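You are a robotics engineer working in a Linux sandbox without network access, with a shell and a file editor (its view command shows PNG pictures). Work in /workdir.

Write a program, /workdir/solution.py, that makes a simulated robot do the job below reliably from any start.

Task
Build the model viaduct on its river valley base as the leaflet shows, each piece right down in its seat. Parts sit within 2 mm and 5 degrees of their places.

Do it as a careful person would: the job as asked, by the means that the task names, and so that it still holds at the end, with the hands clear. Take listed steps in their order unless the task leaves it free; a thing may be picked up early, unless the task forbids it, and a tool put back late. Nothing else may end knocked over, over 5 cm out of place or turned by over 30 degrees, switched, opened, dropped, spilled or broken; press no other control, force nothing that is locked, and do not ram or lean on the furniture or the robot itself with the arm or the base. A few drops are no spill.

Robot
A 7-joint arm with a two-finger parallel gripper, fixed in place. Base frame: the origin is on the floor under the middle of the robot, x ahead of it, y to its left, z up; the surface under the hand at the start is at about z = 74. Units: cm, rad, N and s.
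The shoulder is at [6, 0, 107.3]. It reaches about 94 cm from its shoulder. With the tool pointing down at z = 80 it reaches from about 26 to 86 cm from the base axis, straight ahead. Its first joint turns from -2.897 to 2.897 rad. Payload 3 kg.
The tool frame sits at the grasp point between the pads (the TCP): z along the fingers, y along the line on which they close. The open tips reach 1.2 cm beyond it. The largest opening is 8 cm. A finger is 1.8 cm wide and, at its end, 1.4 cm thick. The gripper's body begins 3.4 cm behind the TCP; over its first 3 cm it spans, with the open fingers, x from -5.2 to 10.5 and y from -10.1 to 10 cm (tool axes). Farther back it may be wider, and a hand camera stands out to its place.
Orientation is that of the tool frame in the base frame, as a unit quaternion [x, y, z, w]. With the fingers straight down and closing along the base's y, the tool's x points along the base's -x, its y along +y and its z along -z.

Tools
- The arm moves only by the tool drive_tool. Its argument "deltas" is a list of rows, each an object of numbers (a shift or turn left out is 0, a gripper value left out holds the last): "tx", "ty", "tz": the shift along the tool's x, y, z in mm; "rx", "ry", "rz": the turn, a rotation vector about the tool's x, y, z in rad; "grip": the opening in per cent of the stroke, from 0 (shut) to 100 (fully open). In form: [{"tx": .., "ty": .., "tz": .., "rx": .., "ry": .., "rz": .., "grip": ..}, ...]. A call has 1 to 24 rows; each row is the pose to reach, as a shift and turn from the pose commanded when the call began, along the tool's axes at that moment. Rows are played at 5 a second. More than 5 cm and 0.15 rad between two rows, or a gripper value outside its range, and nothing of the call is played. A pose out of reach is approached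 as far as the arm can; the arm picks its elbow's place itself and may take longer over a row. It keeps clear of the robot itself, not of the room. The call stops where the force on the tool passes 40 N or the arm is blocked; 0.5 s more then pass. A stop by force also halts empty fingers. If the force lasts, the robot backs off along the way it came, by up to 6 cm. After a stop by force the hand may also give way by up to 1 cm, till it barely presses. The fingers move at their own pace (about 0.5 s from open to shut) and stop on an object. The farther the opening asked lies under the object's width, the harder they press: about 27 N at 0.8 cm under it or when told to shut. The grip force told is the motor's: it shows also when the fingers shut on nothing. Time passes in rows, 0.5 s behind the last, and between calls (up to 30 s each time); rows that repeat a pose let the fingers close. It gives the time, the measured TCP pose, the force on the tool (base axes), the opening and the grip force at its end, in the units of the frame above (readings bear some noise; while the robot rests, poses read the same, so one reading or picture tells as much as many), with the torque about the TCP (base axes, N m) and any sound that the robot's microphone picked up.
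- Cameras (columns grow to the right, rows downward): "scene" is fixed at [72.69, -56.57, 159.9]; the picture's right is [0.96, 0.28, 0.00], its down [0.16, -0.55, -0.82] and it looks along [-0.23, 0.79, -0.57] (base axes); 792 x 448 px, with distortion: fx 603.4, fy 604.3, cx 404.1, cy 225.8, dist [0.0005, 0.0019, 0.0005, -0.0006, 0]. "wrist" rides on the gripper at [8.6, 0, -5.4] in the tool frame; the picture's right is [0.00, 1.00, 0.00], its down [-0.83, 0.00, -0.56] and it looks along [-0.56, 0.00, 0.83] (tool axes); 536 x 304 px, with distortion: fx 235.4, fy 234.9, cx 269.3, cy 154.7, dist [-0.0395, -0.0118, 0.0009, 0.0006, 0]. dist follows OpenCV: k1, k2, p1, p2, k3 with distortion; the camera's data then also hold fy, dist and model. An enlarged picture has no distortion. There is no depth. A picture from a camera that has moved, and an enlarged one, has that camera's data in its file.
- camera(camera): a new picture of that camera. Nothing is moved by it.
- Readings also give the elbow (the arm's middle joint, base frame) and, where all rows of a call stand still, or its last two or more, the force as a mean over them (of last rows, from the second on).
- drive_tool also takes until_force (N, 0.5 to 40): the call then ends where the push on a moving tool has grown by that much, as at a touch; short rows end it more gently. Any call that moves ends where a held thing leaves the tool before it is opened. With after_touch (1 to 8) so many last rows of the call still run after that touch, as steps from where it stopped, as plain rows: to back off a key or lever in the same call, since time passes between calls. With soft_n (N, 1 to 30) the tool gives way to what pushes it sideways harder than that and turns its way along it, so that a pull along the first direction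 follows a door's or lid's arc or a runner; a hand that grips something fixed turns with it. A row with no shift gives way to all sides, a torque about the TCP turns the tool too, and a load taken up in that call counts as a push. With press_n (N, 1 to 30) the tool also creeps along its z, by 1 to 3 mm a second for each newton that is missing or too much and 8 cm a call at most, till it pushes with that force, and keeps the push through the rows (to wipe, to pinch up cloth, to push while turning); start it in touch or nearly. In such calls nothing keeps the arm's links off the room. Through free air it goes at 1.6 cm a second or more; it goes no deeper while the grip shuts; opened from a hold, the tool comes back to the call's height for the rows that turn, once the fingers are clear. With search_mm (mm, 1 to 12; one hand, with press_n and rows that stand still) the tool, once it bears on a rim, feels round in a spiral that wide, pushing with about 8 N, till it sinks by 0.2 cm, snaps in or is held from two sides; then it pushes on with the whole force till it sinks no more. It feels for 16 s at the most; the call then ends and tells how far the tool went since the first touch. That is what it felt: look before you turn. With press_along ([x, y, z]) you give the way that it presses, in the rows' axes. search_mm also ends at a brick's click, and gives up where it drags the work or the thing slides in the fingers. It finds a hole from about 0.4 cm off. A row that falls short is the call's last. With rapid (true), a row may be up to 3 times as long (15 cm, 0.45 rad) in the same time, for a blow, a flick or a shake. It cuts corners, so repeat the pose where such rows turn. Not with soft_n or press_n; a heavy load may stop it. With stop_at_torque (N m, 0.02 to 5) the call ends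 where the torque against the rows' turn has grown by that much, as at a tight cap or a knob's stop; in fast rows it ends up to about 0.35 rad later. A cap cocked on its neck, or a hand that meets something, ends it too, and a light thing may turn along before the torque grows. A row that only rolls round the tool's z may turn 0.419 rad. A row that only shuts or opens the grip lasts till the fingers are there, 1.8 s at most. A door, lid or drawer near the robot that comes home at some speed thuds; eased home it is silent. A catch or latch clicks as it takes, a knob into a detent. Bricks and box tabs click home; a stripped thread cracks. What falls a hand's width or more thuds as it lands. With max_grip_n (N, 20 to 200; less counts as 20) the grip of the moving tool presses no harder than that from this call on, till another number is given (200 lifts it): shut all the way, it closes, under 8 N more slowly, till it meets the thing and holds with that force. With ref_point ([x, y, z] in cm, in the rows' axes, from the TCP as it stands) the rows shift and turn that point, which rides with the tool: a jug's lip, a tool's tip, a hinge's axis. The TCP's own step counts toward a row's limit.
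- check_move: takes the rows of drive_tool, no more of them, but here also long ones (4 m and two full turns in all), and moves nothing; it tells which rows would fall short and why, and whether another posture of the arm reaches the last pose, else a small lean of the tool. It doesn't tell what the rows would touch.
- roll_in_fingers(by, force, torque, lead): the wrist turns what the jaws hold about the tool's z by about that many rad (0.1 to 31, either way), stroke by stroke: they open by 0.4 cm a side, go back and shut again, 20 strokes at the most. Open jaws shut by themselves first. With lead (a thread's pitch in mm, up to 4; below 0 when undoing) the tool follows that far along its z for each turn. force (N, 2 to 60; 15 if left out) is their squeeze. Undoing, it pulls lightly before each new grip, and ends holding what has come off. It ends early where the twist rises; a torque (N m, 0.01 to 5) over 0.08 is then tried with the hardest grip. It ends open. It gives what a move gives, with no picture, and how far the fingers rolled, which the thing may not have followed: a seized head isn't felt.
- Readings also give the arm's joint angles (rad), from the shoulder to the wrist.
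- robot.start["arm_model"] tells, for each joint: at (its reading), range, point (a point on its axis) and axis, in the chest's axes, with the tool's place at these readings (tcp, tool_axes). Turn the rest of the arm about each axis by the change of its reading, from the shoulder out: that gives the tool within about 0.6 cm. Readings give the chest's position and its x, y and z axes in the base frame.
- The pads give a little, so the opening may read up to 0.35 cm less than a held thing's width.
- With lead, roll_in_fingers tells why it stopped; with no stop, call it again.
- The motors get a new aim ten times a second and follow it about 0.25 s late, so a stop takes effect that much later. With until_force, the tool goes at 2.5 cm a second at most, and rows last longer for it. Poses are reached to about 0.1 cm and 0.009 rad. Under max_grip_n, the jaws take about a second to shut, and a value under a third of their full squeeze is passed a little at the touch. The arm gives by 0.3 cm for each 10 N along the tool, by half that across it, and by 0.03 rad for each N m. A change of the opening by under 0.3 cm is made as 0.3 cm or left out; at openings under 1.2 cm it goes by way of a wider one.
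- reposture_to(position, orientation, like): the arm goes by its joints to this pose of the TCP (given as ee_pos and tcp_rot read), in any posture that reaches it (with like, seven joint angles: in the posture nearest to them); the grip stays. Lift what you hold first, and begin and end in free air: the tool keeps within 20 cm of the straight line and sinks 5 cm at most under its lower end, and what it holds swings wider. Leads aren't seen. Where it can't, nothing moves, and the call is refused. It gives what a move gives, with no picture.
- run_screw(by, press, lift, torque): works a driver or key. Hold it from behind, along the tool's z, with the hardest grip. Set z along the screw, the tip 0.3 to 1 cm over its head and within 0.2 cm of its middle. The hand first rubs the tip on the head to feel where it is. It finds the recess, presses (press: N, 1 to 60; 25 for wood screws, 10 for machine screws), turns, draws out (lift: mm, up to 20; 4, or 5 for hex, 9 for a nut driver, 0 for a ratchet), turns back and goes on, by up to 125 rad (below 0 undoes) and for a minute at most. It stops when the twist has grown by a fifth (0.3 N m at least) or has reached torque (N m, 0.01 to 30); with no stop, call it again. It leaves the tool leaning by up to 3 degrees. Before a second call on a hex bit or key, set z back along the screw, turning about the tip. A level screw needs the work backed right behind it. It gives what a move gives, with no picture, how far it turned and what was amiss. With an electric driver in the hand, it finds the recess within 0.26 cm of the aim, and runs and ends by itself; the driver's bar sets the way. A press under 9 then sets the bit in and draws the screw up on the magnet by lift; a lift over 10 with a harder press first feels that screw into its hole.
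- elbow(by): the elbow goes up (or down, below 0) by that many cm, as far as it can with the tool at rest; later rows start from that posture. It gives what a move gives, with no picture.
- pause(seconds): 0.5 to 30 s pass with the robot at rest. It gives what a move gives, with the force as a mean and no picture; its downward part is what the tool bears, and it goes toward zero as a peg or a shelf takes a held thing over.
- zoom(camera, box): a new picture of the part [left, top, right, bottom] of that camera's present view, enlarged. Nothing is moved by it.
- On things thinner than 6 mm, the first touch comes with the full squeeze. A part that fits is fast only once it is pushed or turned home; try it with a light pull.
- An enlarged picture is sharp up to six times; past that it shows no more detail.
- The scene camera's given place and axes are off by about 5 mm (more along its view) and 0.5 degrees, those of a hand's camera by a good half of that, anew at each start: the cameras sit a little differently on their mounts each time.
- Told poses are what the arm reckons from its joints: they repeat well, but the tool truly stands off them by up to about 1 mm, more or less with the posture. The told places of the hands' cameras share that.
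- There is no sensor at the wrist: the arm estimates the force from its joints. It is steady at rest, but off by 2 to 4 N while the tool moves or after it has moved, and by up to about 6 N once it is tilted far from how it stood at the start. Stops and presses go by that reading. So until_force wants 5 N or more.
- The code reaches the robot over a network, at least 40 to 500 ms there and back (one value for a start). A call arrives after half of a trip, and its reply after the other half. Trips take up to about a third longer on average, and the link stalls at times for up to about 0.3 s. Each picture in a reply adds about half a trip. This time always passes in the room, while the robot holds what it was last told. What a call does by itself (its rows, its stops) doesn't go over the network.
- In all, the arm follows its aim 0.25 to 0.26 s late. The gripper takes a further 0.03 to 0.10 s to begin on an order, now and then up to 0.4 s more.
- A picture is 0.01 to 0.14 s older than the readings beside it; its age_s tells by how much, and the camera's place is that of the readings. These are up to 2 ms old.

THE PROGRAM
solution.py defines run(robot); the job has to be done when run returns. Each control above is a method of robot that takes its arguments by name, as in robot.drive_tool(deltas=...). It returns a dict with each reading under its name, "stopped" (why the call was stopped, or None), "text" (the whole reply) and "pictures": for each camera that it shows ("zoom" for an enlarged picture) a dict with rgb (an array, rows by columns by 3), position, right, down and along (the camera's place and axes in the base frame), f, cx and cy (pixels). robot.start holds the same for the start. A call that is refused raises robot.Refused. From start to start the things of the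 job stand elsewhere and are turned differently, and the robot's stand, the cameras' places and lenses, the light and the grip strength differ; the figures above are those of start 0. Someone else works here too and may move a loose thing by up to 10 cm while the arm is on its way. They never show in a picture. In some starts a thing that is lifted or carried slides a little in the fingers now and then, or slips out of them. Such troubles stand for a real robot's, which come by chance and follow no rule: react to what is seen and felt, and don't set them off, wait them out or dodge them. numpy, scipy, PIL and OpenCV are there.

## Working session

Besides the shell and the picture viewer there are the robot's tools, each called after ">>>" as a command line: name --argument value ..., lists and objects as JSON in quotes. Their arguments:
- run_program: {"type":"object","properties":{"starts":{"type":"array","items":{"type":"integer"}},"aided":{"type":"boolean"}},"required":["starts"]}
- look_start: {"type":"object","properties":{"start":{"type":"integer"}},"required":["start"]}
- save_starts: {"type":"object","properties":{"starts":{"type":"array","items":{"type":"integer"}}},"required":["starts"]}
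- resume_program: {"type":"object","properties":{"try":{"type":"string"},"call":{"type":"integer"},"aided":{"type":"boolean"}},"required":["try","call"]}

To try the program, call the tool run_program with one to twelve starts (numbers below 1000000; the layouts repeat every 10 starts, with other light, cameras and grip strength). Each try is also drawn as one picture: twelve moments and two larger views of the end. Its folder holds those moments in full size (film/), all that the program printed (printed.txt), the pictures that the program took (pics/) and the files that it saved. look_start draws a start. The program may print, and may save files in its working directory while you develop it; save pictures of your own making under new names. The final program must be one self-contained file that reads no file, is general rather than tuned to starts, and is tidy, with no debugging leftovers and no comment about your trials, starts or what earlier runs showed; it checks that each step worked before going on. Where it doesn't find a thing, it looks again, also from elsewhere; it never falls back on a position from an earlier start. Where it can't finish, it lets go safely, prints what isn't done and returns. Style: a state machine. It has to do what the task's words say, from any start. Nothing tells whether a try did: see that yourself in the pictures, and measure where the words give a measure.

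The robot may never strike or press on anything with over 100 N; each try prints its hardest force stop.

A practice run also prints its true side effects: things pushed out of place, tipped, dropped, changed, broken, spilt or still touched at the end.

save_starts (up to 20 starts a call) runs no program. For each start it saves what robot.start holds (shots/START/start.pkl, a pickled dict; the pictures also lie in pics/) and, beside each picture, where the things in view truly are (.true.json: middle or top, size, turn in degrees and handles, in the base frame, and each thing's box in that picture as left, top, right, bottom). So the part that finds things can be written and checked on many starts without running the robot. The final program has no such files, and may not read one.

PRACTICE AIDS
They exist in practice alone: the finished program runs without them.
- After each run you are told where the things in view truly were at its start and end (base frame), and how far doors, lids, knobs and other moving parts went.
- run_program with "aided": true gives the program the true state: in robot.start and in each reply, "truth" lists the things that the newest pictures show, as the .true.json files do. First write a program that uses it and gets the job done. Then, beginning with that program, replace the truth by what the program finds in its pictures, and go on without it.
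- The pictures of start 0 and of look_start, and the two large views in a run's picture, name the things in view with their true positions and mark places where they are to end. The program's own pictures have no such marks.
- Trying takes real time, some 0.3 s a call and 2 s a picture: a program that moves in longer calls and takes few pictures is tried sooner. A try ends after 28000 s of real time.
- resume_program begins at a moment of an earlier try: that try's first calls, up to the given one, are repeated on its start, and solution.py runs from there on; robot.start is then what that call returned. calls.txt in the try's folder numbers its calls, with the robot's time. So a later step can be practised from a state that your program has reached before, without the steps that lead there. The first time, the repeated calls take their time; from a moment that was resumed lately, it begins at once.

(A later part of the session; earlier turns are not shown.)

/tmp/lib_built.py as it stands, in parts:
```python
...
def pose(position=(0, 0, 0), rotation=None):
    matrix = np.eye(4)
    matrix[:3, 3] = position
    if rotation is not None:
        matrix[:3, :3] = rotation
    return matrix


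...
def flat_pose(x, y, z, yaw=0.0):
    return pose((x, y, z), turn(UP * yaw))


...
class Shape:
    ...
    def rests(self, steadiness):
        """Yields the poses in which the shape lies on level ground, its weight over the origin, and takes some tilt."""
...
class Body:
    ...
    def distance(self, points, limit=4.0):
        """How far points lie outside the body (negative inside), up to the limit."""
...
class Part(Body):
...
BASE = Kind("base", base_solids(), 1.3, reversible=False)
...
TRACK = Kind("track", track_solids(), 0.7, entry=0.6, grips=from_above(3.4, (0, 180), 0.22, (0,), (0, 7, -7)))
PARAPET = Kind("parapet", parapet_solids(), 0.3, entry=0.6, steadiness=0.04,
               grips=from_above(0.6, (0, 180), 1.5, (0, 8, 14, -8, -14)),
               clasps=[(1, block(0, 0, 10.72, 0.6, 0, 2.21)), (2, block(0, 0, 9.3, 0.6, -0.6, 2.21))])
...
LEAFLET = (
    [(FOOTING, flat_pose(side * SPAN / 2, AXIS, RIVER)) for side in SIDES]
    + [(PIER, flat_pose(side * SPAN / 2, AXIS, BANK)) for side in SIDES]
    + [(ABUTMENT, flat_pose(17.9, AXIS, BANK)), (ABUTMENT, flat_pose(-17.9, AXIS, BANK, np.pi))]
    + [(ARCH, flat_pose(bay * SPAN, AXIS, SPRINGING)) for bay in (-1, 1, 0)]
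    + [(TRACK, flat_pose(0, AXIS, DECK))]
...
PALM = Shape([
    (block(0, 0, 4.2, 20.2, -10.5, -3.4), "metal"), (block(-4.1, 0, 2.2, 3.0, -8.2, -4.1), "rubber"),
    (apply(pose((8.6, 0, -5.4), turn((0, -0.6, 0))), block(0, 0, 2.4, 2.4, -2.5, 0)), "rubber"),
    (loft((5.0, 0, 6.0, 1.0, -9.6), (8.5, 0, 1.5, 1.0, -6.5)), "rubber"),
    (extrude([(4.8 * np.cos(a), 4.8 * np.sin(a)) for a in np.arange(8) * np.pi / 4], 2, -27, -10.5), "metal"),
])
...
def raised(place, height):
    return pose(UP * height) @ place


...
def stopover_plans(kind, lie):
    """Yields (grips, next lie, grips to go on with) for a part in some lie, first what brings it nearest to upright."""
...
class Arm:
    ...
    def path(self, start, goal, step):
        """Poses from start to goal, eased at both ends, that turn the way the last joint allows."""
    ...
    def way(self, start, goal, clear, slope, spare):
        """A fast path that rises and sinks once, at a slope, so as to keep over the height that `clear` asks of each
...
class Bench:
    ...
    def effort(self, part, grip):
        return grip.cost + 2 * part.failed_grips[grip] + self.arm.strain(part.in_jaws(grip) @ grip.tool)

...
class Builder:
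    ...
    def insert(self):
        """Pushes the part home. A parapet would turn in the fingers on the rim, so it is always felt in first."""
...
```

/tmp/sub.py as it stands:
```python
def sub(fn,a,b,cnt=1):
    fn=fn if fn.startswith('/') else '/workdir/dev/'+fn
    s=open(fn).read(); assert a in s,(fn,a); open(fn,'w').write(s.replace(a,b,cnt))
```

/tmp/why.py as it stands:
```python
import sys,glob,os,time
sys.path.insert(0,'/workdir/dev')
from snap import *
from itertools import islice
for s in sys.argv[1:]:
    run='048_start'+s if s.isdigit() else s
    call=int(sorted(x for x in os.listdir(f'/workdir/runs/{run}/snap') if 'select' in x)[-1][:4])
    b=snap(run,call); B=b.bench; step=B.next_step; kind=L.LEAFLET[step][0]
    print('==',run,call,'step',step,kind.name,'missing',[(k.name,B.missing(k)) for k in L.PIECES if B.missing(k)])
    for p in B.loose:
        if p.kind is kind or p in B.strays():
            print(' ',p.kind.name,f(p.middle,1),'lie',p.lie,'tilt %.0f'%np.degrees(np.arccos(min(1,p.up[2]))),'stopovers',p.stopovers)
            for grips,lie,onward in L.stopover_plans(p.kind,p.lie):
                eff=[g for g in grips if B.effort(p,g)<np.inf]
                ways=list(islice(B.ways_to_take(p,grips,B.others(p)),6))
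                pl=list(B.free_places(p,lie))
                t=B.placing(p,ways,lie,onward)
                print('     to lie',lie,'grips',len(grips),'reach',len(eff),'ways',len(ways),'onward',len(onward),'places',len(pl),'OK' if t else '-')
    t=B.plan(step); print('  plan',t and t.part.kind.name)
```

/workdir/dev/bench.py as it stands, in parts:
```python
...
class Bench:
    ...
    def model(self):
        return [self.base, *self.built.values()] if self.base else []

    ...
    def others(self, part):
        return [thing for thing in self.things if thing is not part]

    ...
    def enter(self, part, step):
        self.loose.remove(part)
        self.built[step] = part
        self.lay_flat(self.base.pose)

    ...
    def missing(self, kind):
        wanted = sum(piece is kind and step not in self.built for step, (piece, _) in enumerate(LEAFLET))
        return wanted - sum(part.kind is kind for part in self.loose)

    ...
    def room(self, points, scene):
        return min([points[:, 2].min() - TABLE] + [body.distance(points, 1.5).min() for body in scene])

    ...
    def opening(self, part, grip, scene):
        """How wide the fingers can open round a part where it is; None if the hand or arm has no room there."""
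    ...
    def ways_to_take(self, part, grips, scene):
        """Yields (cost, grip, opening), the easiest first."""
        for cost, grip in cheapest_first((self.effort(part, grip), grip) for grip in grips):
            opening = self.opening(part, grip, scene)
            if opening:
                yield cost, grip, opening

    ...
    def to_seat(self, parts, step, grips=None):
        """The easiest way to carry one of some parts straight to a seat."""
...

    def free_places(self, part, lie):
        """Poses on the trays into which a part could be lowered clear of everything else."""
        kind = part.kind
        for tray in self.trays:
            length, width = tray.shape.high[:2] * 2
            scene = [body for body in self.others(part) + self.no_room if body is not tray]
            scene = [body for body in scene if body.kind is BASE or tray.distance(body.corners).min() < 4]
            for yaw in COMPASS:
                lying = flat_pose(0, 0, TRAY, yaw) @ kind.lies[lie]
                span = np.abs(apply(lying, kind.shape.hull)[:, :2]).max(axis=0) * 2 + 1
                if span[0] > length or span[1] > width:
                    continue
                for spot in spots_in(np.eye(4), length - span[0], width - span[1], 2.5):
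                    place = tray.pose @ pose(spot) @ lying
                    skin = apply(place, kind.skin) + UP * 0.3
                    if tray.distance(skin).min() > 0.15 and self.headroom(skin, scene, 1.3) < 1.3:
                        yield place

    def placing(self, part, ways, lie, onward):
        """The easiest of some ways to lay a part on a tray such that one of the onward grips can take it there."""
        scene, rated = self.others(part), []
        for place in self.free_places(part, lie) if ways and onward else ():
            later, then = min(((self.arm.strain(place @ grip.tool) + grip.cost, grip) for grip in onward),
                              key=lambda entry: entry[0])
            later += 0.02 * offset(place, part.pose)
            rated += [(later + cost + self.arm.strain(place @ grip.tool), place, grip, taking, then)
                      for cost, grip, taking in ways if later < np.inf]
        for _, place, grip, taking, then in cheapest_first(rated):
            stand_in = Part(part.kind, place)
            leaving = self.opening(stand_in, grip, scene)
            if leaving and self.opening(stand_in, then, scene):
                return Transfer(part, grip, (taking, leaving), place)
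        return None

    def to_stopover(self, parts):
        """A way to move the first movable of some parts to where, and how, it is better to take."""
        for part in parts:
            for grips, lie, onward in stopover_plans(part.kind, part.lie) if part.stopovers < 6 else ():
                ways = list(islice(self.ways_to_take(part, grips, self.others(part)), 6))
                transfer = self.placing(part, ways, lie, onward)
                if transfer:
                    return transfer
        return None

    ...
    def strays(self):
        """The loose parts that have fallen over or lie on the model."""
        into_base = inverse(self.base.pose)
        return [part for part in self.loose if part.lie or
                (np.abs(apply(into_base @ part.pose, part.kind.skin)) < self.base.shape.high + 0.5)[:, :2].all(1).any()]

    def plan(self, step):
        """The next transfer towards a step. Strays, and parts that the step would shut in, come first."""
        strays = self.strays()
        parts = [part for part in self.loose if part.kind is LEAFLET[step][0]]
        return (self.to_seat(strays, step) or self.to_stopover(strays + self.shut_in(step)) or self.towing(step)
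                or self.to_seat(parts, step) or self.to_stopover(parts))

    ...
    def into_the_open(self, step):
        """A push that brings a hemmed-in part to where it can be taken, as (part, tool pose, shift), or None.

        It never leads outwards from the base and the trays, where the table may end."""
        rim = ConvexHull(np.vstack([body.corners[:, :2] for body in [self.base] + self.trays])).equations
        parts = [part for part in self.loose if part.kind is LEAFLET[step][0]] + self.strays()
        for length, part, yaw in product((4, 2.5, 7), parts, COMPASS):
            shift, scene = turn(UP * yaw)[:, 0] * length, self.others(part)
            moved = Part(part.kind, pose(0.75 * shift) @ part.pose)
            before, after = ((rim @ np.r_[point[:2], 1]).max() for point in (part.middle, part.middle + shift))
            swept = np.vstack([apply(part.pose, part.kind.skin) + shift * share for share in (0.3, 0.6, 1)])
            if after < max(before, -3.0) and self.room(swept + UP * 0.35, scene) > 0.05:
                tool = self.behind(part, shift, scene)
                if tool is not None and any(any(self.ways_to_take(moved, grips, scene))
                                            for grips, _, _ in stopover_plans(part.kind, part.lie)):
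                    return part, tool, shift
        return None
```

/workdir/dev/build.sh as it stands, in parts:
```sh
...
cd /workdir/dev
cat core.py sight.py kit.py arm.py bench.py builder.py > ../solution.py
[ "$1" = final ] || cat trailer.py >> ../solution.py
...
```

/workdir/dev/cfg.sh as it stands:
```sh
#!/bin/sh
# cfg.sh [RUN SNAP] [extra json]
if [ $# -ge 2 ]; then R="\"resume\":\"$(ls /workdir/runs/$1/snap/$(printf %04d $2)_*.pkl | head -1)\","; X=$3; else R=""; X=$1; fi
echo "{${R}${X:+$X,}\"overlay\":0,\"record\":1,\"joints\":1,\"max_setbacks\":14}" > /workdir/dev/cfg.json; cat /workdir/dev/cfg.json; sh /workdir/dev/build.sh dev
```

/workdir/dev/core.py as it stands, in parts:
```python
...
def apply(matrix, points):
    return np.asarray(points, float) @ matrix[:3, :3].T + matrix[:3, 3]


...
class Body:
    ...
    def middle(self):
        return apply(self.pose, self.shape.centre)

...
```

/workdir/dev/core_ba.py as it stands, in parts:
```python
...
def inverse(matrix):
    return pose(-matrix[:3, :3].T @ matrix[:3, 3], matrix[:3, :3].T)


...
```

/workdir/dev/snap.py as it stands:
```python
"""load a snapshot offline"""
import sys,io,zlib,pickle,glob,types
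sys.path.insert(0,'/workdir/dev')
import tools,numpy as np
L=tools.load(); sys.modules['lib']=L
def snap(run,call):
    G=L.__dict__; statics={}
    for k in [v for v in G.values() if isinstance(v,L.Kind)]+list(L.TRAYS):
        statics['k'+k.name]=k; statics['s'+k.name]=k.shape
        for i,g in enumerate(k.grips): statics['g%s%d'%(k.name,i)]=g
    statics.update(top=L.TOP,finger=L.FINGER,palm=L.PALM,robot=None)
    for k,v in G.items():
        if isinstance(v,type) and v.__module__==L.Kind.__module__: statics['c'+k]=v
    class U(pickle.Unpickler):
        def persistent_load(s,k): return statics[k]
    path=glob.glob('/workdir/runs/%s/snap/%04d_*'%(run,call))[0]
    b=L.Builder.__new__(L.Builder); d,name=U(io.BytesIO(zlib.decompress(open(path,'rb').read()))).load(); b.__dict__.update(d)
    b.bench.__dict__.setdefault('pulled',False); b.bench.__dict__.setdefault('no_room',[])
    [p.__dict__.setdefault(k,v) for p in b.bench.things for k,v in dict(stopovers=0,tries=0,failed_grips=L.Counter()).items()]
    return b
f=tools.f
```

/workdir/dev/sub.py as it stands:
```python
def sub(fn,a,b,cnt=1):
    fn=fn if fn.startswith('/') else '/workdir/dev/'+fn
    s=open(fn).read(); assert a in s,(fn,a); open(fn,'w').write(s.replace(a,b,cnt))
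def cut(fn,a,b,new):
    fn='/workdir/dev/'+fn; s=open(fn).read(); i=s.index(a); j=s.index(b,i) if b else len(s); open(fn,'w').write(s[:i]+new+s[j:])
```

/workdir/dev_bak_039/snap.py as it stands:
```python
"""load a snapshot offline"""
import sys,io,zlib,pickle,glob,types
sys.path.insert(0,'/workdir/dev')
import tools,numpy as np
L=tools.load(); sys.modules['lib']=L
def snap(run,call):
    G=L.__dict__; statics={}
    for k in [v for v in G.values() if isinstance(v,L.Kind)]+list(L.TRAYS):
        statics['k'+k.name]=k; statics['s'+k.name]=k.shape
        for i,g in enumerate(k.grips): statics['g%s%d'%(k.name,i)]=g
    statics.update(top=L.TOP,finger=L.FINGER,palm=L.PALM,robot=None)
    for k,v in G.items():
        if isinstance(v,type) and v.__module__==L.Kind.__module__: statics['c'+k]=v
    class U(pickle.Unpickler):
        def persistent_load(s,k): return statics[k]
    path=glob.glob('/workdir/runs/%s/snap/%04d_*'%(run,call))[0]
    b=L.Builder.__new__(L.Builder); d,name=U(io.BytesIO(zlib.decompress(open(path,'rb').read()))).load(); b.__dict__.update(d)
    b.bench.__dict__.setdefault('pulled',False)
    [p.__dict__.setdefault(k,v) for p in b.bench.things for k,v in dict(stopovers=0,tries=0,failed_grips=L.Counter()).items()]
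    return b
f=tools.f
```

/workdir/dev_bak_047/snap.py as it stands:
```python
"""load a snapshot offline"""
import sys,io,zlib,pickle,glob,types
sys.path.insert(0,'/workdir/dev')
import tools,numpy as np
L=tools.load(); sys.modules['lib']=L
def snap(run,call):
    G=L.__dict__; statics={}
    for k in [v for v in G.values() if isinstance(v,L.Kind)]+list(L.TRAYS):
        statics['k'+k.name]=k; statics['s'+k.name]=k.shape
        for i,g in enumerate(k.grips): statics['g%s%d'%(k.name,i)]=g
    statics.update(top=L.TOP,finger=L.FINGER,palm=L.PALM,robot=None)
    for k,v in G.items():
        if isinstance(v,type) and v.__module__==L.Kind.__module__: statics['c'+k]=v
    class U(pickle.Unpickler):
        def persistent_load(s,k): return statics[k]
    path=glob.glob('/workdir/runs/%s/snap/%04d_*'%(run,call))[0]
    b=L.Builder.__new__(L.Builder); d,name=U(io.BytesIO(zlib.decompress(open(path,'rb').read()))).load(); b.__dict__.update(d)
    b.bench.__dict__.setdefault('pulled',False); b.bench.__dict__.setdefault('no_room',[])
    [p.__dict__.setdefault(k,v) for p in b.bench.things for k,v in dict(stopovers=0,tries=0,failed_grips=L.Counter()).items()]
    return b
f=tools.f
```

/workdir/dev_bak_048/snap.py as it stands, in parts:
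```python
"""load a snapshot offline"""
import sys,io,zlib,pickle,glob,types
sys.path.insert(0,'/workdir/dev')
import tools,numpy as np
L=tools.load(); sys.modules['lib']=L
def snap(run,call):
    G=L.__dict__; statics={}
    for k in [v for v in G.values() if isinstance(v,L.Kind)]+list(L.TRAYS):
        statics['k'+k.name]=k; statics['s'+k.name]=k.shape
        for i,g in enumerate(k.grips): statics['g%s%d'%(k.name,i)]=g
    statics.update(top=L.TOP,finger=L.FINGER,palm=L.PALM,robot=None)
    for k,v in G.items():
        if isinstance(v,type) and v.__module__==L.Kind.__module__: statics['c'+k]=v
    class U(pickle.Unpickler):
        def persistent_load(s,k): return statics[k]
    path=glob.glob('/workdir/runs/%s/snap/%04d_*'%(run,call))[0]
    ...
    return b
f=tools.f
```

```bash
cd /workdir; python3 - <<'E'
import sys; sys.path.insert(0,'dev')
from sub import sub
sub('bench.py','''        """The loose parts that have fallen over or lie on the model."""
        into_base = inverse(self.base.pose)
        return [part for part in self.loose if part.lie or
                (np.abs(apply(into_base @ part.pose, part.kind.skin)) < self.base.shape.high + 0.5)[:, :2].all(1).any()]
''','''        """The loose parts that have fallen over or lie on the model, the uppermost first."""
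        into_base = inverse(self.base.pose)
        return [part for part in sorted(self.loose, key=lambda part: -part.middle[2]) if part.lie or
                (np.abs(apply(into_base @ part.pose, part.kind.skin)) < self.base.shape.high + 0.5)[:, :2].all(1).any()]

    def way_to_move(self, part, scene):
        """The first grip that has room to move a part on, or None."""
        ways = (self.ways_to_take(part, grips, scene) for grips, _, _ in stopover_plans(part.kind, part.lie))
        return next((grip for _, grip, _ in chain.from_iterable(ways)), None)

    def clearing(self, parts):
        """A way to move some loose part out of the room that the hand needs to take one of some parts."""
        for part in parts:
            near = [other for other in self.loose if other is not part and other.kind not in (TRACK, PARAPET)
                    and np.linalg.norm(other.middle - part.middle) < 20]
            grip = self.way_to_move(part, [thing for thing in self.others(part) if thing not in near])
            if grip:
                hand = Part(HAND, part.pose @ grip.tool)
                blocking = [other for other in near if not self.opening(part, grip, [other])]
                transfer = self.to_stopover(blocking, [hand])
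                if transfer:
                    return transfer
        return None
''')
sub('bench.py','''                or self.to_seat(parts, step) or self.to_stopover(parts))''','''                or self.to_seat(parts, step) or self.to_stopover(parts) or self.clearing(parts))''')
sub('bench.py','''                if tool is not None and any(any(self.ways_to_take(moved, grips, scene))
                                            for grips, _, _ in stopover_plans(part.kind, part.lie)):
''','''                if tool is not None and self.way_to_move(moved, scene):
''')
sub('bench.py','''    def free_places(self, part, lie):
        """Poses on the trays into which a part could be lowered clear of everything else."""''','''    def free_places(self, part, lie, reserved):
        """Poses on the trays into which a part could be lowered clear of everything else and of reserved room."""''')
sub('bench.py','''self.others(part) + self.no_room if body is not tray]''','''self.others(part) + self.no_room + list(reserved) if body is not tray]''')
sub('bench.py','''    def placing(self, part, ways, lie, onward):''','''    def placing(self, part, ways, lie, onward, reserved=()):''')
sub('bench.py','''self.free_places(part, lie) if ways''','''self.free_places(part, lie, reserved) if ways''')
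sub('bench.py','''    def to_stopover(self, parts):''','''    def to_stopover(self, parts, reserved=()):''')
sub('bench.py','''self.placing(part, ways, lie, onward)
''','''self.placing(part, ways, lie, onward, reserved)
''')
E
sed -n 1,290p dev/core.py
```

```text
from collections import Counter
from functools import lru_cache
from itertools import chain, islice, product

import numpy as np
import cv2
from numpy.lib.stride_tricks import sliding_window_view
from numpy.linalg import inv as inverse
from scipy.linalg import eigh
from scipy.ndimage import gaussian_filter1d, grey_dilation
from scipy.spatial import ConvexHull
from scipy.spatial.transform import Rotation

# ---------------------------------------------------------------- rigid motions

UP = np.array([0.0, 0.0, 1.0])


def pose(position=(0, 0, 0), rotation=None):
    matrix = np.eye(4)
    matrix[:3, 3] = position
    if rotation is not None:
        matrix[:3, :3] = rotation
    return matrix


def turn(vector):
    return Rotation.from_rotvec(vector).as_matrix()


def turn_vector(rotation):
    return Rotation.from_matrix(rotation).as_rotvec()


def turn_onto(source, target):
    return Rotation.align_vectors([target], [source])[0].as_matrix()


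def flat_pose(x, y, z, yaw=0.0):
    return pose((x, y, z), turn(UP * yaw))


def apply(matrix, points):
    return np.asarray(points, float) @ matrix[:3, :3].T + matrix[:3, 3]


def twist_pose(twist):
    return pose(twist[:3], turn(twist[3:]))


def pose_twist(matrix):
    return np.r_[matrix[:3, 3], turn_vector(matrix[:3, :3])]


def yaw_of(matrix):
    return np.arctan2(matrix[1, 0], matrix[0, 0])


def offset(first, second, points=((0, 0, 0), (5, 0, 0), (0, 5, 0)), axes=3):
    """How far apart two poses put the same points, at most. With two axes, height does not count."""
    return np.linalg.norm((apply(first, points) - apply(second, points))[:, :axes], axis=1).max()


def unit(vector):
    return np.asarray(vector, float) / max(np.linalg.norm(vector), 1e-9)


# ---------------------------------------------------------------- shapes

COLOURS = {
    "pale": (195, 170, 128), "stone": (152, 123, 82), "granite": (105, 92, 73), "slate": (81, 71, 60),
    "timber": (105, 80, 53), "door": (255, 214, 150), "glass": (200, 195, 164), "brick": (120, 74, 49),
    "grass": (104, 112, 53), "water": (78, 91, 76), "soil": (70, 54, 38), "wood": (174, 139, 92),
    "table": (174, 153, 124), "ballast": (100, 81, 60), "rail": (232, 201, 151),
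    "slot": (77, 66, 47), "rubber": (65, 58, 46), "metal": (200, 178, 149),
}
MATERIALS = list(COLOURS)


class Shape:
    """A union of convex solids, each given as (corner points, material)."""

    def __init__(self, solids):
        self.points = np.vstack([points for points, _ in solids])
        self.faces, normals, materials, edges, buried, first = [], [], [], [], [], 0
        hulls = [ConvexHull(points) for points, _ in solids]
        self.bounds = [hull.equations for hull in hulls]
        self.centroid = np.average([hull.points.mean(axis=0) for hull in hulls], 0, [hull.volume for hull in hulls])
        for (points, material), planes in zip(solids, self.bounds):
            owners = {}
            for index in np.unique(np.round(planes, 4) + 0.0, axis=0, return_index=True)[1]:
                normal, offset = planes[index, :3], planes[index, 3]
                ring = np.flatnonzero(np.abs(points @ normal + offset) < 1e-4)
                spokes = points[ring] - points[ring].mean(axis=0)
                ring = ring[np.argsort(np.arctan2(np.cross(spokes[0], spokes) @ normal, spokes @ spokes[0]))] + first
                for ends in zip(ring, np.roll(ring, 1)):
                    owners.setdefault(tuple(sorted(ends)), []).append(len(self.faces))
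                skin = self.points[ring] * 0.99 + self.points[ring].mean(axis=0) * 0.01 + normal * 1e-3
                buried.append(any((skin @ other[:, :3].T + other[:, 3] < 1e-4).all() for other in self.bounds))
                self.faces.append(ring)
                normals.append(normal)
                materials.append(MATERIALS.index(material))
            edges += [ends + tuple(faces) for ends, faces in owners.items() if len(faces) == 2]
            first += len(points)
        self.normals, self.materials, self.edges = np.array(normals), np.array(materials), np.array(edges)
        self.exposed = ~np.array(buried)
        self.edges = self.edges[self.exposed[self.edges[:, 2:]].any(axis=1)]
        self.anchors = np.array([ring[0] for ring in self.faces])
        self.low, self.high = self.points.min(axis=0), self.points.max(axis=0)
        self.centre = (self.low + self.high) / 2
        self.hull = self.points[ConvexHull(self.points).vertices]
        self.radius = np.linalg.norm(self.hull - self.centre, axis=1).max()

    def rests(self, steadiness):
        """Yields the poses in which the shape lies on level ground, its weight over the origin, and takes some tilt."""
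        for normal in np.unique(np.round(ConvexHull(self.hull).equations[:, :3], 4) + 0.0, axis=0):
            lying = pose(rotation=turn_onto(normal, -UP)) @ pose(-self.centroid)
            corners = apply(lying, self.hull)
            height = -corners[:, 2].min()
            if ConvexHull(corners[corners[:, 2] < 0.03 - height, :2]).equations[:, 2].max() < -steadiness * height:
                yield pose(UP * height) @ lying

    def skin(self, spacing):
        """Points that cover the outer faces."""
        points = []
        for face in np.flatnonzero(self.exposed):
            ring = self.points[self.faces[face]]
            for b, c in zip(ring[1:], ring[2:]):
                count = int(np.linalg.norm([b - ring[0], c - ring[0], c - b], axis=1).max() / spacing) + 1
                i, j = np.tril_indices(count + 1)
                points.append(ring[0] + np.outer(i - j, b - ring[0]) / count + np.outer(j, c - ring[0]) / count)
        points = np.vstack([self.hull] + points)
        kept = np.unique(np.round(points / spacing), axis=0, return_index=True)[1]
        return np.vstack([self.hull, points[kept]])


class Body:
    def __init__(self, shape, place):
        self.shape, self.pose = shape, place

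    @property
    def middle(self):
        return apply(self.pose, self.shape.centre)

    @property
    def corners(self):
        return apply(self.pose, self.shape.hull)

    def distance(self, points, limit=4.0):
        """How far points lie outside the body (negative inside), up to the limit."""
        local = apply(inverse(self.pose), points)
        result = np.full(len(local), limit)
        near = np.flatnonzero(((local > self.shape.low - limit) & (local < self.shape.high + limit)).all(axis=1))
        for planes in self.shape.bounds if len(near) else ():
            result[near] = np.minimum(result[near], (local[near] @ planes[:, :3].T + planes[:, 3]).max(axis=1))
        return result


def loft(*levels):
    """Corners of stacked rectangles, each (middle x, middle y, length, width, z)."""
    return np.array([(x + i * dx / 2, y + j * dy / 2, z)
                     for x, y, dx, dy, z in levels for i in (-1, 1) for j in (-1, 1)], float)


def block(x, y, dx, dy, bottom, top):
    return loft((x, y, dx, dy, bottom), (x, y, dx, dy, top))


def peg(x, y, dx, dy, bottom, height, bevel):
    top = bottom + height
    return loft((x, y, dx, dy, bottom), (x, y, dx, dy, top - bevel), (x, y, dx - 2 * bevel, dy - 2 * bevel, top))


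def extrude(outline, axis, start, end):
    return np.array([np.insert(np.array(corner, float), axis, level) for corner in outline for level in (start, end)])


# ---------------------------------------------------------------- pictures

GAMMA = 2.2
FEATURE_MIX = np.array([[0.33, 2.2, 0.6], [0.45, -2.2, 0.6], [0.22, 0.0, -1.2]])


def features(rgb):
    """Log brightness and two stressed log colour ratios: their steps ignore exposure and colour cast."""
    return np.log(np.maximum(rgb, 0) + 14.0) @ FEATURE_MIX


ALBEDO = features(np.array(list(COLOURS.values())))
TOP_LIGHT, FRONT_LIGHT = np.array([0.0, -0.04, -0.06]), np.array([0.43, 0.03, 0.02])


class View:
    """An undistorted picture and its camera. `screens` are the fingers, where they hide part of it."""

    def __init__(self, rgb, focal, centre, camera):
        self.rgb = rgb.astype(np.float32)
        self.height, self.width = rgb.shape[:2]
        self.f, self.centre, self.pose = focal, np.array(centre, float), camera
        self.screens = []

    def local(self, points):
        return (points - self.pose[:3, 3]) @ self.pose[:3, :3]

    def pixels(self, local):
        return local[..., :2] / np.maximum(local[..., 2:], 0.5) * self.f + self.centre

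    def project(self, points):
        return self.pixels(self.local(points))

    def inside(self, pixels, margin=0):
        return ((pixels >= margin) & (pixels <= np.array([self.width, self.height]) - 1 - margin)).all(axis=-1)

    def crop(self, ends):
        """Cuts line segments down to their parts in the picture; those outside shrink to points."""
        corners = self.rays(np.array([(0, 0), (1, 0), (1, 1), (0, 1)]) * (self.width - 1.0, self.height - 1.0))
        first, last = (self.local(ends) @ np.cross(corners, np.roll(corners, -1, axis=0)).T).transpose(1, 0, 2)
        crossing = first / np.where(first == last, 1e-9, first - last)
        enter = np.where(first < 0, np.where(last < 0, 1, crossing), 0).max(axis=1)
        leave = np.maximum(np.where(last < 0, crossing.clip(0, 1), 1).min(axis=1), enter)
        return ends[:, :1] + np.column_stack([enter, leave])[..., None] * np.diff(ends, axis=1)

    def rays(self, pixels):
        return np.concatenate([(pixels - self.centre) / self.f, np.ones_like(pixels[..., :1])], axis=-1)


def sample(image, pixels):
    """Bilinear values of an image at a two-dimensional array of pixel positions."""
    return cv2.remap(image, pixels.astype(np.float32), None, cv2.INTER_LINEAR, borderMode=cv2.BORDER_REPLICATE)


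def clip_near(polygon, near=1.0):
    kept = []
    for a, b in zip(polygon, np.roll(polygon, -1, axis=0)):
        if a[2] >= near:
            kept.append(a)
        if (a[2] >= near) != (b[2] >= near):
            kept.append(a + (b - a) * (near - a[2]) / (b[2] - a[2]))
    return np.array(kept)


class Rendering:
    """Which face of which body each pixel of a view should show. Face 0 is the backdrop."""

    def __init__(self, view, bodies, backdrop="table"):
        self.view = view
        self.labels = np.zeros((view.height, view.width), np.int32)
        nearness = np.zeros(self.labels.shape, np.float32)
        across = ((np.arange(view.width) - view.centre[0]) / view.f).astype(np.float32)
        down = ((np.arange(view.height) - view.centre[1]) / view.f).astype(np.float32)[:, None]
        planes, normals, materials = [np.zeros((1, 3))], [UP[None]], [[MATERIALS.index(backdrop)]]
        self.first, count = {}, 1
        size = np.array([view.width, view.height])
        for body in list(bodies) + view.screens:
            shape = body.shape
            local = view.local(apply(body.pose, shape.points))
            pixels = view.pixels(local)
            normal = shape.normals @ body.pose[:3, :3].T
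            facing = normal @ view.pose[:3, :3]
            offset = np.einsum("ij,ij->i", facing, local[shape.anchors])
            plane = facing / np.where(np.abs(offset) < 1e-6, 1e-6, offset)[:, None]
            in_view = local[:, 2].max() > 1 and (pixels.max(axis=0) >= 0).all() and (pixels.min(axis=0) < size).all()
            for face in np.flatnonzero(shape.exposed & (offset < -0.05)) if in_view else ():
                ring = shape.faces[face]
                if local[ring, 2].max() <= 1:
                    continue
                outline = pixels[ring] if local[ring, 2].min() >= 1 else view.pixels(clip_near(local[ring]))
                x0, y0 = np.maximum(outline.min(axis=0), 0).astype(int)
                x1, y1 = np.minimum(outline.max(axis=0) + 2, size).astype(int)
                if x1 <= x0 or y1 <= y0:
                    continue
                mask = np.zeros((y1 - y0, x1 - x0), np.uint8)
                cv2.fillConvexPoly(mask, np.round((outline - (x0, y0)) * 16).astype(np.int32), 1, cv2.LINE_8, 4)
                a, b, c = plane[face].astype(np.float32)
                depth = np.minimum(a * across[x0:x1] + b * down[y0:y1] + c, 1 / max(local[ring, 2].min(), 1))
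                nearer = (mask > 0) & (depth > nearness[y0:y1, x0:x1])
                nearness[y0:y1, x0:x1][nearer] = depth[nearer]
                self.labels[y0:y1, x0:x1][nearer] = count + face
            self.first[body] = count
            count += len(shape.faces)
            planes.append(plane)
            normals.append(normal)
            materials.append(shape.materials)
        self.planes, self.normals, self.materials = np.vstack(planes), np.vstack(normals), np.concatenate(materials)
        facing = (-self.normals @ view.pose[:3, 2:3]).clip(0)
        self.features = ALBEDO[self.materials] + self.normals[:, 2:] * TOP_LIGHT + facing * FRONT_LIGHT

    def at(self, pixels):
        x, y = np.round(pixels).astype(int).transpose(pixels.ndim - 1, *range(pixels.ndim - 1))
        return self.labels[y.clip(0, self.view.height - 1), x.clip(0, self.view.width - 1)]
```

```bash
cd /workdir; python3 - <<'E'
import sys; sys.path.insert(0,'dev')
from sub import sub
sub('bench.py','''self.others(part) + self.no_room + list(reserved) if body is not tray]
            scene = [body for body in scene if body.kind is BASE or tray.distance(body.corners).min() < 4]
''','''self.others(part) + self.no_room if body is not tray]
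            scene = [body for body in scene if body.kind is BASE or tray.distance(body.corners).min() < 4] + [*reserved]
''')
sub('bench.py','''                hand = Part(HAND, part.pose @ grip.tool)
                blocking = [other for other in near if not self.opening(part, grip, [other])]
                transfer = self.to_stopover(blocking, [hand])
''','''                blocking = [other for other in near if not self.opening(part, grip, [other])]
                transfer = self.to_stopover(blocking, [Body(PALM, part.pose @ grip.tool)])
''')
E
sh dev/cfg.sh; python3 /tmp/why.py 052_start109; cat > /tmp/mc.py <<'E'
"""offline: random falls near the pick-up, then the planner run without the robot"""
import sys,glob,os,time,copy
sys.path.insert(0,'/workdir/dev')
from snap import *
seed=int(sys.argv[1]); N=int(sys.argv[2]); rng=np.random.default_rng(seed)
runs=['043_start%d'%s for s in (112,114,115,116,117,118,119,120,121,123)]
def case(i):
    rng=np.random.default_rng(i)
    while True:
        run=runs[rng.integers(len(runs))]
        calls=[int(x[:4]) for x in sorted(os.listdir(f'/workdir/runs/{run}/snap')) if 'select' in x]
        call=calls[rng.integers(len(calls))]
        b=snap(run,call); B=b.bench; step=B.next_step
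        if step is None or L.LEAFLET[step][0] in (L.TRACK,L.PARAPET) or any(B.missing(k) for k in L.PIECES): continue
        job=B.plan(step)
        if not job: continue
        part=job.part; kind=part.kind
        goal=job.goal if job.step is None else B.base.pose@job.goal
        scene=B.others(part)
        for _ in range(30):
            share=rng.random()**1.5*0.7
            xy=part.middle[:2]*(1-share)+goal[:2,3]*share+rng.normal(0,2,2)
            rest=0 if rng.random()<0.3 else rng.integers(len(kind.rests))
            P=L.flat_pose(*xy,L.TABLE,rng.uniform(0,2*np.pi))@kind.rests[rest]
            sk=L.apply(P,kind.skin)
            ground=[B.base]+B.trays
            for lift in (0,0.6,1.44,3.63):
                if B.room(sk+L.UP*(lift+0.05),scene)>0: break
            else: continue
            if lift>0:
                low=sk[sk[:,2]<L.TABLE+0.1]+L.UP*lift
                sup=np.min([g.distance(low-L.UP*0.05,1.0) for g in ground],axis=0)<0.02
                if sup.mean()<0.6: continue
            part.pose=L.raised(P,lift)
            return run,call,b,part,step
if __name__=='__main__':
  for i in range(seed,seed+N):
    run,call,b,part,step=case(i); B=b.bench; t=time.time(); way=[]
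    head='%d %s %d step %d %s %s lie%d'%(i,run[4:],call,step,part.kind.name[:7],f(part.middle,1),part.lie)
    for _ in range(14):
        st=B.next_step
        job=B.plan(st)
        if job:
            if job.step is not None:
                way.append('seat'+('' if job.part is part else '(other)')); B.enter(job.part,job.step)
                if job.part is part: break
            else:
                way.append('lie%d'%L.Part(job.part.kind,job.goal).lie+('' if job.part is part else '(%s)'%job.part.kind.name[:5])); job.part.pose=job.goal; job.part.stopovers+=1
            continue
        push=B.into_the_open(st)
        if not push: way.append('STUCK'); break
        push[0].pose=L.pose(push[2])@push[0].pose; way.append('push')
    else: way.append('LOOP')
    print(head,' '.join(way),'%.0fs'%(time.time()-t),flush=True)
E
export OMP_NUM_THREADS=1 OPENBLAS_NUM_THREADS=1; (timeout 400 python3 /tmp/mc.py 0 100 > /tmp/mc0.txt 2>&1 &) ; timeout 400 python3 /tmp/mc.py 100 100 > /tmp/mc1.txt 2>&1; cat /tmp/mc0.txt /tmp/mc1.txt | wc -l; cat /tmp/mc0.txt /tmp/mc1.txt | grep "STUCK\|LOOP\|Error"; cat /tmp/mc0.txt /tmp/mc1.txt | grep -c push
```

```text
{"overlay":0,"record":1,"joints":1,"max_setbacks":14}
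2142 ../solution.py
== 052_start109 204 step 5 abutment missing []
  abutment [71.9 36.5 76.9] lie 4 tilt 0 stopovers 0
200
6 start118 34 step 1 pier fo [54.9 27.4 76.1] lie2 STUCK 10s
12 start119 101 step 5 arch [24.1 84.9 77.9] lie0 seat(other) seat(other) seat(other) STUCK 4s
19 start118 34 step 1 pier fo [56.0 30.7 76.1] lie2 STUCK 10s
21 start116 33 step 1 pier fo [53.5 36.2 75.5] lie2 STUCK 0s
43 start118 34 step 1 pier fo [55.1 18.6 76.1] lie2 STUCK 2s
53 start120 15 step 0 pier fo [55.3 26.9 76.1] lie2 seat(other) STUCK 8s
123 start118 15 step 0 pier fo [53.1 27.0 76.1] lie2 seat(other) STUCK 7s
128 start120 171 step 8 arch [21.4 86.9 77.9] lie0 STUCK 0s
130 start120 171 step 8 arch [21.3 84.2 77.9] lie3 STUCK 0s
145 start118 34 step 1 pier fo [51.5 21.7 76.1] lie2 STUCK 1s
149 start116 33 step 1 pier fo [52.6 25.8 76.2] lie1 lie0(pier) push lie1 lie1 lie1 lie1 lie1 lie1 push lie0(pier) push push lie0(abutm) STUCK 37s
151 start120 171 step 8 arch [23.8 83.0 77.9] lie0 STUCK 7s
164 start118 15 step 0 pier fo [47.7 51.9 77.0] lie2 seat(other) STUCK 1s
1Traceback (most recent call last):
  File "/tmp/why.py", line 16, in <module>
    pl=list(B.free_places(p,lie))
            ~~~~~~~~~~~~~^^^^^^^
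TypeError: Bench.free_places() missing 1 required positional argument: 'reserved'
```

```bash
cd /workdir; cat > /tmp/mw.py <<'E'
import sys; A=sys.argv[1:]; sys.argv=['x','0','0']; sys.path.insert(0,'/tmp')
from mc import *
from itertools import islice
for i in map(int,A):
    run,call,b,part,step=case(i); B=b.bench
    for _ in range(14):
        st=B.next_step; job=B.plan(st)
        if not job: break
        if job.step is not None: B.enter(job.part,job.step)
        else: job.part.pose=job.goal; job.part.stopovers+=1
    p=part
    print('==',i,run,'step',st,p.kind.name,f(p.middle,1),'lie',p.lie,'x',f(p.pose[:3,0]),'y',f(p.pose[:3,1]),'z',f(p.pose[:3,2]),'base',f(L.apply(L.inverse(B.base.pose),p.middle),1))
    print('   near',[(o.kind.name[:6],round(float(np.linalg.norm((o.middle-p.middle)[:2])),1)) for o in B.others(p) if np.linalg.norm(o.middle-p.middle)<16])
    for grips,lie,onward in L.stopover_plans(p.kind,p.lie):
        eff=[g for g in grips if B.effort(p,g)<np.inf]
        ways=list(islice(B.ways_to_take(p,grips,B.others(p)),6))
        bare=list(islice(B.ways_to_take(p,grips,B.model+B.trays),6))
        pl=list(B.free_places(p,lie,()))
        t=B.placing(p,ways,lie,onward)
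        print('     to lie',lie,'grips',len(grips),'reach',len(eff),'ways',len(ways),'bare',len(bare),'onward',len(onward),'places',len(pl),'OK' if t else '-')
E
python3 /tmp/mw.py 6 19 21 43 53 123 145 164 149 12 128 130 151; python3 - <<'E'
import sys; sys.path.insert(0,'/workdir/dev')
from snap import *
for k in (L.FOOTING,L.PIER,L.ABUTMENT,L.ARCH,L.HUT):
    print(k.name,[f(l[2,:3]) for l in k.lies])
E
```

```text
== 6 043_start118 step 1 pier footing [54.9 27.4 76.1] lie 2 x [-0.58 -0.56 0.59] y [-0.70 0.72 0.00] z [-0.42 -0.41 -0.81] base [28.1 -15.6 2.1]
   near [('masonr', 8.0), ('pier', 6.2), ('pier', 11.6), ('hut', 13.4)]
     to lie 0 grips 0 reach 0 ways 0 bare 0 onward 2 places 88 -
     to lie 1 grips 0 reach 0 ways 0 bare 0 onward 2 places 81 -
     to lie 4 grips 0 reach 0 ways 0 bare 0 onward 2 places 81 -
     to lie 2 grips 0 reach 0 ways 0 bare 0 onward 0 places 77 -
== 19 043_start118 step 1 pier footing [56.0 30.7 76.1] lie 2 x [0.75 -0.31 0.59] y [-0.39 -0.92 0.00] z [0.54 -0.23 -0.81] base [26.8 -12.5 2.1]
   near [('masonr', 7.7), ('pier', 4.3), ('pier', 11.7), ('abutme', 13.0), ('hut', 15.9), ('parape', 15.6), ('parape', 15.1)]
     to lie 0 grips 0 reach 0 ways 0 bare 0 onward 2 places 88 -
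     to lie 1 grips 0 reach 0 ways 0 bare 0 onward 2 places 81 -
     to lie 4 grips 0 reach 0 ways 0 bare 0 onward 2 places 81 -
     to lie 2 grips 0 reach 0 ways 0 bare 0 onward 0 places 77 -
== 21 043_start116 step 1 pier footing [53.5 36.2 75.5] lie 2 x [-0.49 0.64 0.59] y [0.79 0.61 0.00] z [-0.36 0.47 -0.81] base [22.1 -11.5 1.5]
   near [('masonr', 11.8), ('pier', 7.9), ('abutme', 12.2), ('parape', 11.0), ('parape', 9.0)]
     to lie 0 grips 0 reach 0 ways 0 bare 0 onward 2 places 88 -
     to lie 1 grips 0 reach 0 ways 0 bare 0 onward 2 places 81 -
     to lie 4 grips 0 reach 0 ways 0 bare 0 onward 2 places 81 -
     to lie 2 grips 0 reach 0 ways 0 bare 0 onward 0 places 77 -
== 43 043_start118 step 1 pier footing [55.1 18.6 76.1] lie 2 x [-0.01 0.81 0.59] y [1.00 0.01 0.00] z [-0.01 0.59 -0.81] base [34.3 -22.0 2.1]
   near [('masonr', 11.7), ('pier', 12.8), ('pier', 12.7), ('hut', 6.6)]
     to lie 0 grips 0 reach 0 ways 0 bare 0 onward 2 places 88 -
     to lie 1 grips 0 reach 0 ways 0 bare 0 onward 2 places 81 -
     to lie 4 grips 0 reach 0 ways 0 bare 0 onward 2 places 81 -
     to lie 2 grips 0 reach 0 ways 0 bare 0 onward 0 places 77 -
== 53 043_start120 step 1 pier footing [55.3 26.9 76.1] lie 2 x [-0.67 0.45 0.59] y [0.55 0.83 0.00] z [-0.49 0.33 -0.81] base [31.2 -11.9 2.1]
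   near [('masonr', 8.5), ('pier', 6.3), ('pier', 12.2), ('hut', 14.2)]
     to lie 0 grips 0 reach 0 ways 0 bare 0 onward 2 places 88 -
     to lie 1 grips 0 reach 0 ways 0 bare 0 onward 2 places 81 -
     to lie 4 grips 0 reach 0 ways 0 bare 0 onward 2 places 81 -
     to lie 2 grips 0 reach 0 ways 0 bare 0 onward 0 places 76 -
== 123 043_start118 step 1 pier footing [53.1 27.0 76.1] lie 2 x [-0.09 -0.80 0.59] y [-0.99 0.11 0.00] z [-0.07 -0.58 -0.81] base [27.2 -17.2 2.1]
   near [('masonr', 9.8), ('pier', 8.0), ('pier', 13.3), ('hut', 13.9), ('parape', 15.6)]
     to lie 0 grips 0 reach 0 ways 0 bare 0 onward 2 places 88 -
     to lie 1 grips 0 reach 0 ways 0 bare 0 onward 2 places 81 -
     to lie 4 grips 0 reach 0 ways 0 bare 0 onward 2 places 81 -
     to lie 2 grips 0 reach 0 ways 0 bare 0 onward 0 places 77 -
== 145 043_start118 step 1 pier footing [51.5 21.7 76.1] lie 2 x [0.11 -0.80 0.59] y [-0.99 -0.13 0.00] z [0.08 -0.58 -0.81] base [29.5 -22.1 2.1]
   near [('masonr', 12.7), ('pier', 12.3), ('pier', 15.0), ('hut', 11.3)]
     to lie 0 grips 0 reach 0 ways 0 bare 0 onward 2 places 88 -
     to lie 1 grips 0 reach 0 ways 0 bare 0 onward 2 places 81 -
     to lie 4 grips 0 reach 0 ways 0 bare 0 onward 2 places 81 -
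     to lie 2 grips 0 reach 0 ways 0 bare 0 onward 0 places 77 -
== 164 043_start118 step 1 pier footing [47.7 51.9 77.0] lie 2 x [-0.55 0.59 0.59] y [0.73 0.68 0.00] z [-0.40 0.43 -0.81] base [6.3 -2.5 3.0]
   near [('base', 6.8), ('pier f', 12.5), ('parape', 15.5), ('parape', 12.6), ('parape', 14.3), ('parape', 11.1)]
     to lie 0 grips 0 reach 0 ways 0 bare 0 onward 2 places 88 -
     to lie 1 grips 0 reach 0 ways 0 bare 0 onward 2 places 81 -
     to lie 4 grips 0 reach 0 ways 0 bare 0 onward 2 places 81 -
     to lie 2 grips 0 reach 0 ways 0 bare 0 onward 0 places 77 -
== 149 043_start116 step 1 pier footing [52.6 25.8 76.2] lie 1 x [-0.00 0.00 1.00] y [-0.06 -1.00 0.00] z [1.00 -0.06 0.00] base [28.3 -19.9 2.2]
   near [('masonr', 8.6), ('pier', 5.9), ('pier', 11.7), ('hut', 11.7), ('parape', 15.1), ('parape', 15.6)]
     to lie 0 grips 4 reach 4 ways 0 bare 4 onward 2 places 110 -
     to lie 1 grips 142 reach 104 ways 0 bare 6 onward 2 places 89 -
== 12 043_start119 step 8 arch [24.1 84.9 77.9] lie 0 x [-0.97 -0.26 0.00] y [0.26 -0.97 0.00] z [0.00 0.00 1.00] base [-32.3 6.4 3.9]
   near [('arch t', 11.4)]
     to lie 0 grips 72 reach 0 ways 0 bare 0 onward 2 places 602 -
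     to lie 0 grips 136 reach 0 ways 0 bare 0 onward 2 places 602 -
== 128 043_start120 step 8 arch [21.4 86.9 77.9] lie 0 x [1.00 -0.07 0.00] y [0.07 1.00 0.00] z [0.00 0.00 1.00] base [-36.9 -1.2 3.9]
   near [('arch t', 11.2)]
     to lie 0 grips 72 reach 0 ways 0 bare 0 onward 2 places 604 -
     to lie 0 grips 136 reach 0 ways 0 bare 0 onward 2 places 604 -
== 130 043_start120 step 8 arch [21.3 84.2 77.9] lie 3 x [-1.00 -0.06 -0.00] y [-0.06 1.00 0.00] z [0.00 0.00 -1.00] base [-34.9 -2.9 3.9]
   near [('arch t', 9.4)]
     to lie 0 grips 0 reach 0 ways 0 bare 0 onward 2 places 604 -
     to lie 1 grips 18 reach 0 ways 0 bare 0 onward 4 places 727 -
     to lie 5 grips 18 reach 0 ways 0 bare 0 onward 4 places 726 -
     to lie 3 grips 90 reach 0 ways 0 bare 0 onward 8 places 590 -
== 151 043_start120 step 8 arch [23.8 83.0 77.9] lie 0 x [1.00 0.04 0.00] y [-0.04 1.00 0.00] z [0.00 0.00 1.00] base [-32.4 -1.7 3.9]
   near [('arch t', 11.1)]
     to lie 0 grips 72 reach 0 ways 0 bare 0 onward 2 places 604 -
     to lie 0 grips 136 reach 0 ways 0 bare 0 onward 2 places 604 -
pier footing ['[0.00 0.00 1.00]', '[1.00 0.00 0.00]', '[0.59 0.00 -0.81]', '[-0.59 0.00 -0.81]', '[-1.00 0.00 0.00]']
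pier ['[0.00 0.00 1.00]', '[1.00 0.00 0.03]', '[0.00 1.00 0.03]', '[0.00 -1.00 0.03]', '[-1.00 0.00 0.03]']
abutment ['[0.00 0.00 1.00]', '[0.99 0.00 -0.14]', '[0.00 1.00 0.04]', '[0.00 -1.00 0.04]', '[-1.00 0.00 0.00]']
arch ['[0.00 0.00 1.00]', '[1.00 0.00 0.00]', '[0.00 1.00 0.07]', '[-0.00 0.00 -1.00]', '[0.00 -1.00 0.07]', '[-1.00 0.00 0.00]']
hut ['[0.00 0.00 1.00]', '[1.00 0.00 0.04]', '[0.00 1.00 0.03]', '[0.00 0.52 -0.85]', '[0.00 -0.52 -0.85]', '[0.00 -1.00 0.04]', '[-1.00 0.00 0.04]']
```

```bash
cd /workdir; for d in runs/0[2-5]*_start*; do [ -f $d/log.txt ] || continue; awk -v d=$(basename $d) '/SETBACK the .* slipped/{k=$4" "$5; want=1} want&&/search .*: \[/{print d, k, $0; want=0}' $d/log.txt | sed 's/spots=0 views=. ([0-9.]*s)://' | cut -c1-150; done | awk '{print}' | sed 's/  */ /g' | grep -v "^04[2-3]_.*zzz" | head -100
```

```text
021_start44 abutment slipped search abutment spots=2536 views=3 (12.8s): [68.09 28.79 74.59]-155.2
022_start46 parapet slipped search parapet spots=6917 views=3 (13.9s): [22.68 56.72 75.40]134.9
022_start46 parapet slipped search parapet spots=6917 views=3 (16.3s): [29.35 61.06 74.28]-44.7TILT90
022_start46 parapet slipped search parapet spots=6917 views=3 (13.7s): [41.11 38.23 75.61]135.4
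025_start40 arch slipped search arch spots=3096 views=3 (18.2s): [23.89 81.77 74.55]120.9
030_start51 pier footing search pier footing spots=3096 views=3 (8.5s): [52.16 29.77 77.51]-6.6TILT146
030_start56 pier footing search pier footing spots=3096 views=3 (9.1s): [44.36 52.82 75.36]137.1
030_start56 arch slipped search masonry tray spots=2516 views=6 (5.6s): [61.29 27.16 74.00]132.7 [15.44 78.30 73.97]130.3 [61.07 18.59 74.01]42.8
038_start67 abutment slipped search masonry tray spots=2516 views=6 (5.8s): [63.20 27.96 73.99]135.0 [15.71 75.40 74.00]133.1 [63.27 19.42 74.01]44
038_start69 abutment slipped search abutment spots=2536 views=3 (24.2s): [70.28 38.74 76.34]-150.8TILT90
039_start70 arch slipped search arch spots=3096 views=3 (15.1s): [11.54 77.64 77.14]-56.9TILT87
039_start70 hut slipped search masonry tray spots=2516 views=6 (6.3s): [63.85 26.63 73.98]141.1 [14.08 77.97 73.98]120.7 [25.09 48.33 73.99]44.8
040_start100 pier footing search pier footing spots=7521 views=4 (21.6s): [37.16 59.72 75.67]28.3
040_start100 parapet slipped search parapet spots=35949 views=4 (81.1s): [45.87 39.13 75.76]135.2
040_start101 track slipped search track spots=6621 views=4 (35.2s): [30.11 29.83 74.03]134.5
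040_start102 pier slipped search pier spots=3940 views=3 (10.1s): [62.41 28.94 74.59]136.9
040_start102 arch slipped search arch spots=3096 views=3 (22.0s): [16.23 69.67 74.32]161.7
040_start102 track slipped search parapet spots=6917 views=3 (21.5s): [45.15 40.67 75.10]139.8
040_start104 arch slipped search parapet spots=16936 views=4 (85.1s): [24.75 60.39 74.99]-47.3TILT90
040_start105 pier footing search pier footing spots=3096 views=3 (11.8s): [43.31 55.64 77.04]133.2TILT91
040_start106 track slipped search track spots=1304 views=3 (34.0s): [30.58 44.96 74.44]134.8
040_start107 pier footing search pier footing spots=7521 views=4 (21.5s): [43.93 48.19 76.73]-134.3TILT143
040_start108 pier slipped search pier spots=3940 views=3 (10.4s): [58.88 33.02 74.64]136.4
040_start109 arch slipped search arch spots=3096 views=3 (21.2s): [60.65 34.33 74.60]111.2
040_start109 arch slipped search arch spots=7521 views=4 (120.9s): [41.58 80.52 80.62]-153.6TILT179
040_start110 arch slipped search arch spots=3096 views=3 (24.7s): [26.74 79.01 74.36]124.2
040_start111 pier footing search parapet spots=16936 views=4 (44.9s): [35.72 48.26 75.78]135.2
048_start100 pier footing search pier footing [45.42 55.09 75.36]132.2
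048_start100 arch slipped search arch [45.87 43.76 81.37]-50.1TILT161
048_start101 pier footing search pier footing [54.50 25.34 74.64]134.9
048_start102 pier footing search pier footing [50.49 28.24 76.11]120.4TILT90
048_start103 arch slipped search arch [11.63 69.83 74.35]132.1
048_start103 arch slipped search arch [17.21 72.00 77.17]53.7TILT87
048_start104 arch slipped search arch [24.93 64.41 81.99]-97.0TILT166
048_start105 pier footing search pier footing [43.06 56.55 77.01]95.0TILT91
048_start106 pier slipped search pier [56.34 35.20 74.57]134.0
048_start106 arch slipped search arch [14.16 70.09 74.30]133.2
048_start106 arch slipped search arch [0.64 68.41 77.00]62.7TILT85
048_start107 pier footing search pier footing [43.59 46.41 75.45]42.3TILT70
048_start107 abutment slipped search abutment [66.77 39.52 76.30]3.6TILT90
048_start108 pier footing search pier footing [55.93 22.68 74.61]136.9
048_start108 pier slipped search pier [57.12 35.96 75.79]140.2TILT88
048_start108 pier slipped search pier [51.00 23.63 75.80]74.4TILT88
048_start108 arch slipped search arch [12.57 60.40 82.00]114.0TILT169
048_start109 pier footing search pier footing [55.66 23.29 74.57]134.2
048_start109 abutment slipped search parapet [34.74 49.00 75.51]-43.0TILT111
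048_start110 abutment slipped search abutment [42.31 69.02 79.27]-175.4TILT90
048_start111 arch slipped search arch [27.36 69.98 75.99]139.3TILT22
048_start111 arch slipped search arch [22.37 65.90 77.47]-41.8TILT86
048_start111 arch slipped search arch [16.68 63.32 81.14]-96.7TILT179
052_start100 pier slipped search pier [45.08 58.51 76.50]-67.7TILT56
052_start100 abutment slipped search abutment [68.90 35.86 76.23]-99.6TILT90
052_start101 arch slipped search arch [26.57 72.45 76.67]110.8TILT23
052_start101 parapet slipped search parapet [42.46 55.29 75.69]-50.2TILT90
052_start102 abutment slipped search masonry tray [61.22 25.88 73.99]137.6 [12.42 77.16 73.96]139.7 [3.95 76.49 73.96]49.7
052_start103 arch slipped search arch [40.36 50.74 81.23]-47.0TILT160
052_start103 arch slipped search arch [58.17 17.70 81.36]-47.4TILT178
052_start104 abutment slipped search masonry tray [62.90 26.15 73.96]143.9 [9.74 81.50 73.99]117.2 [1.20 84.13 73.99]29.2
052_start105 track slipped search hut [65.71 24.23 74.59]-87.1
052_start105 hut slipped search hut [63.55 26.69 74.57]-86.6
052_start106 pier footing search pier footing [48.56 30.20 74.62]127.7TILT20
052_start106 hut slipped search hut [42.33 48.41 76.88]-103.8TILT148
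052_start106 hut slipped search hut [36.99 37.20 77.38]22.6TILT148
052_start107 abutment slipped search abutment [58.21 41.12 81.82]110.0TILT104
052_start108 arch slipped search parapet [32.23 47.33 75.12]135.4
052_start109 abutment slipped search abutment [66.09 40.83 76.27]33.6TILT90
052_start111 pier footing search pier footing [55.73 25.52 76.20]-172.9TILT90
052_start111 pier footing search pier footing [47.79 23.56 76.22]5.9TILT90
052_start111 arch slipped search arch [16.21 73.19 81.08]-143.8TILT177
```

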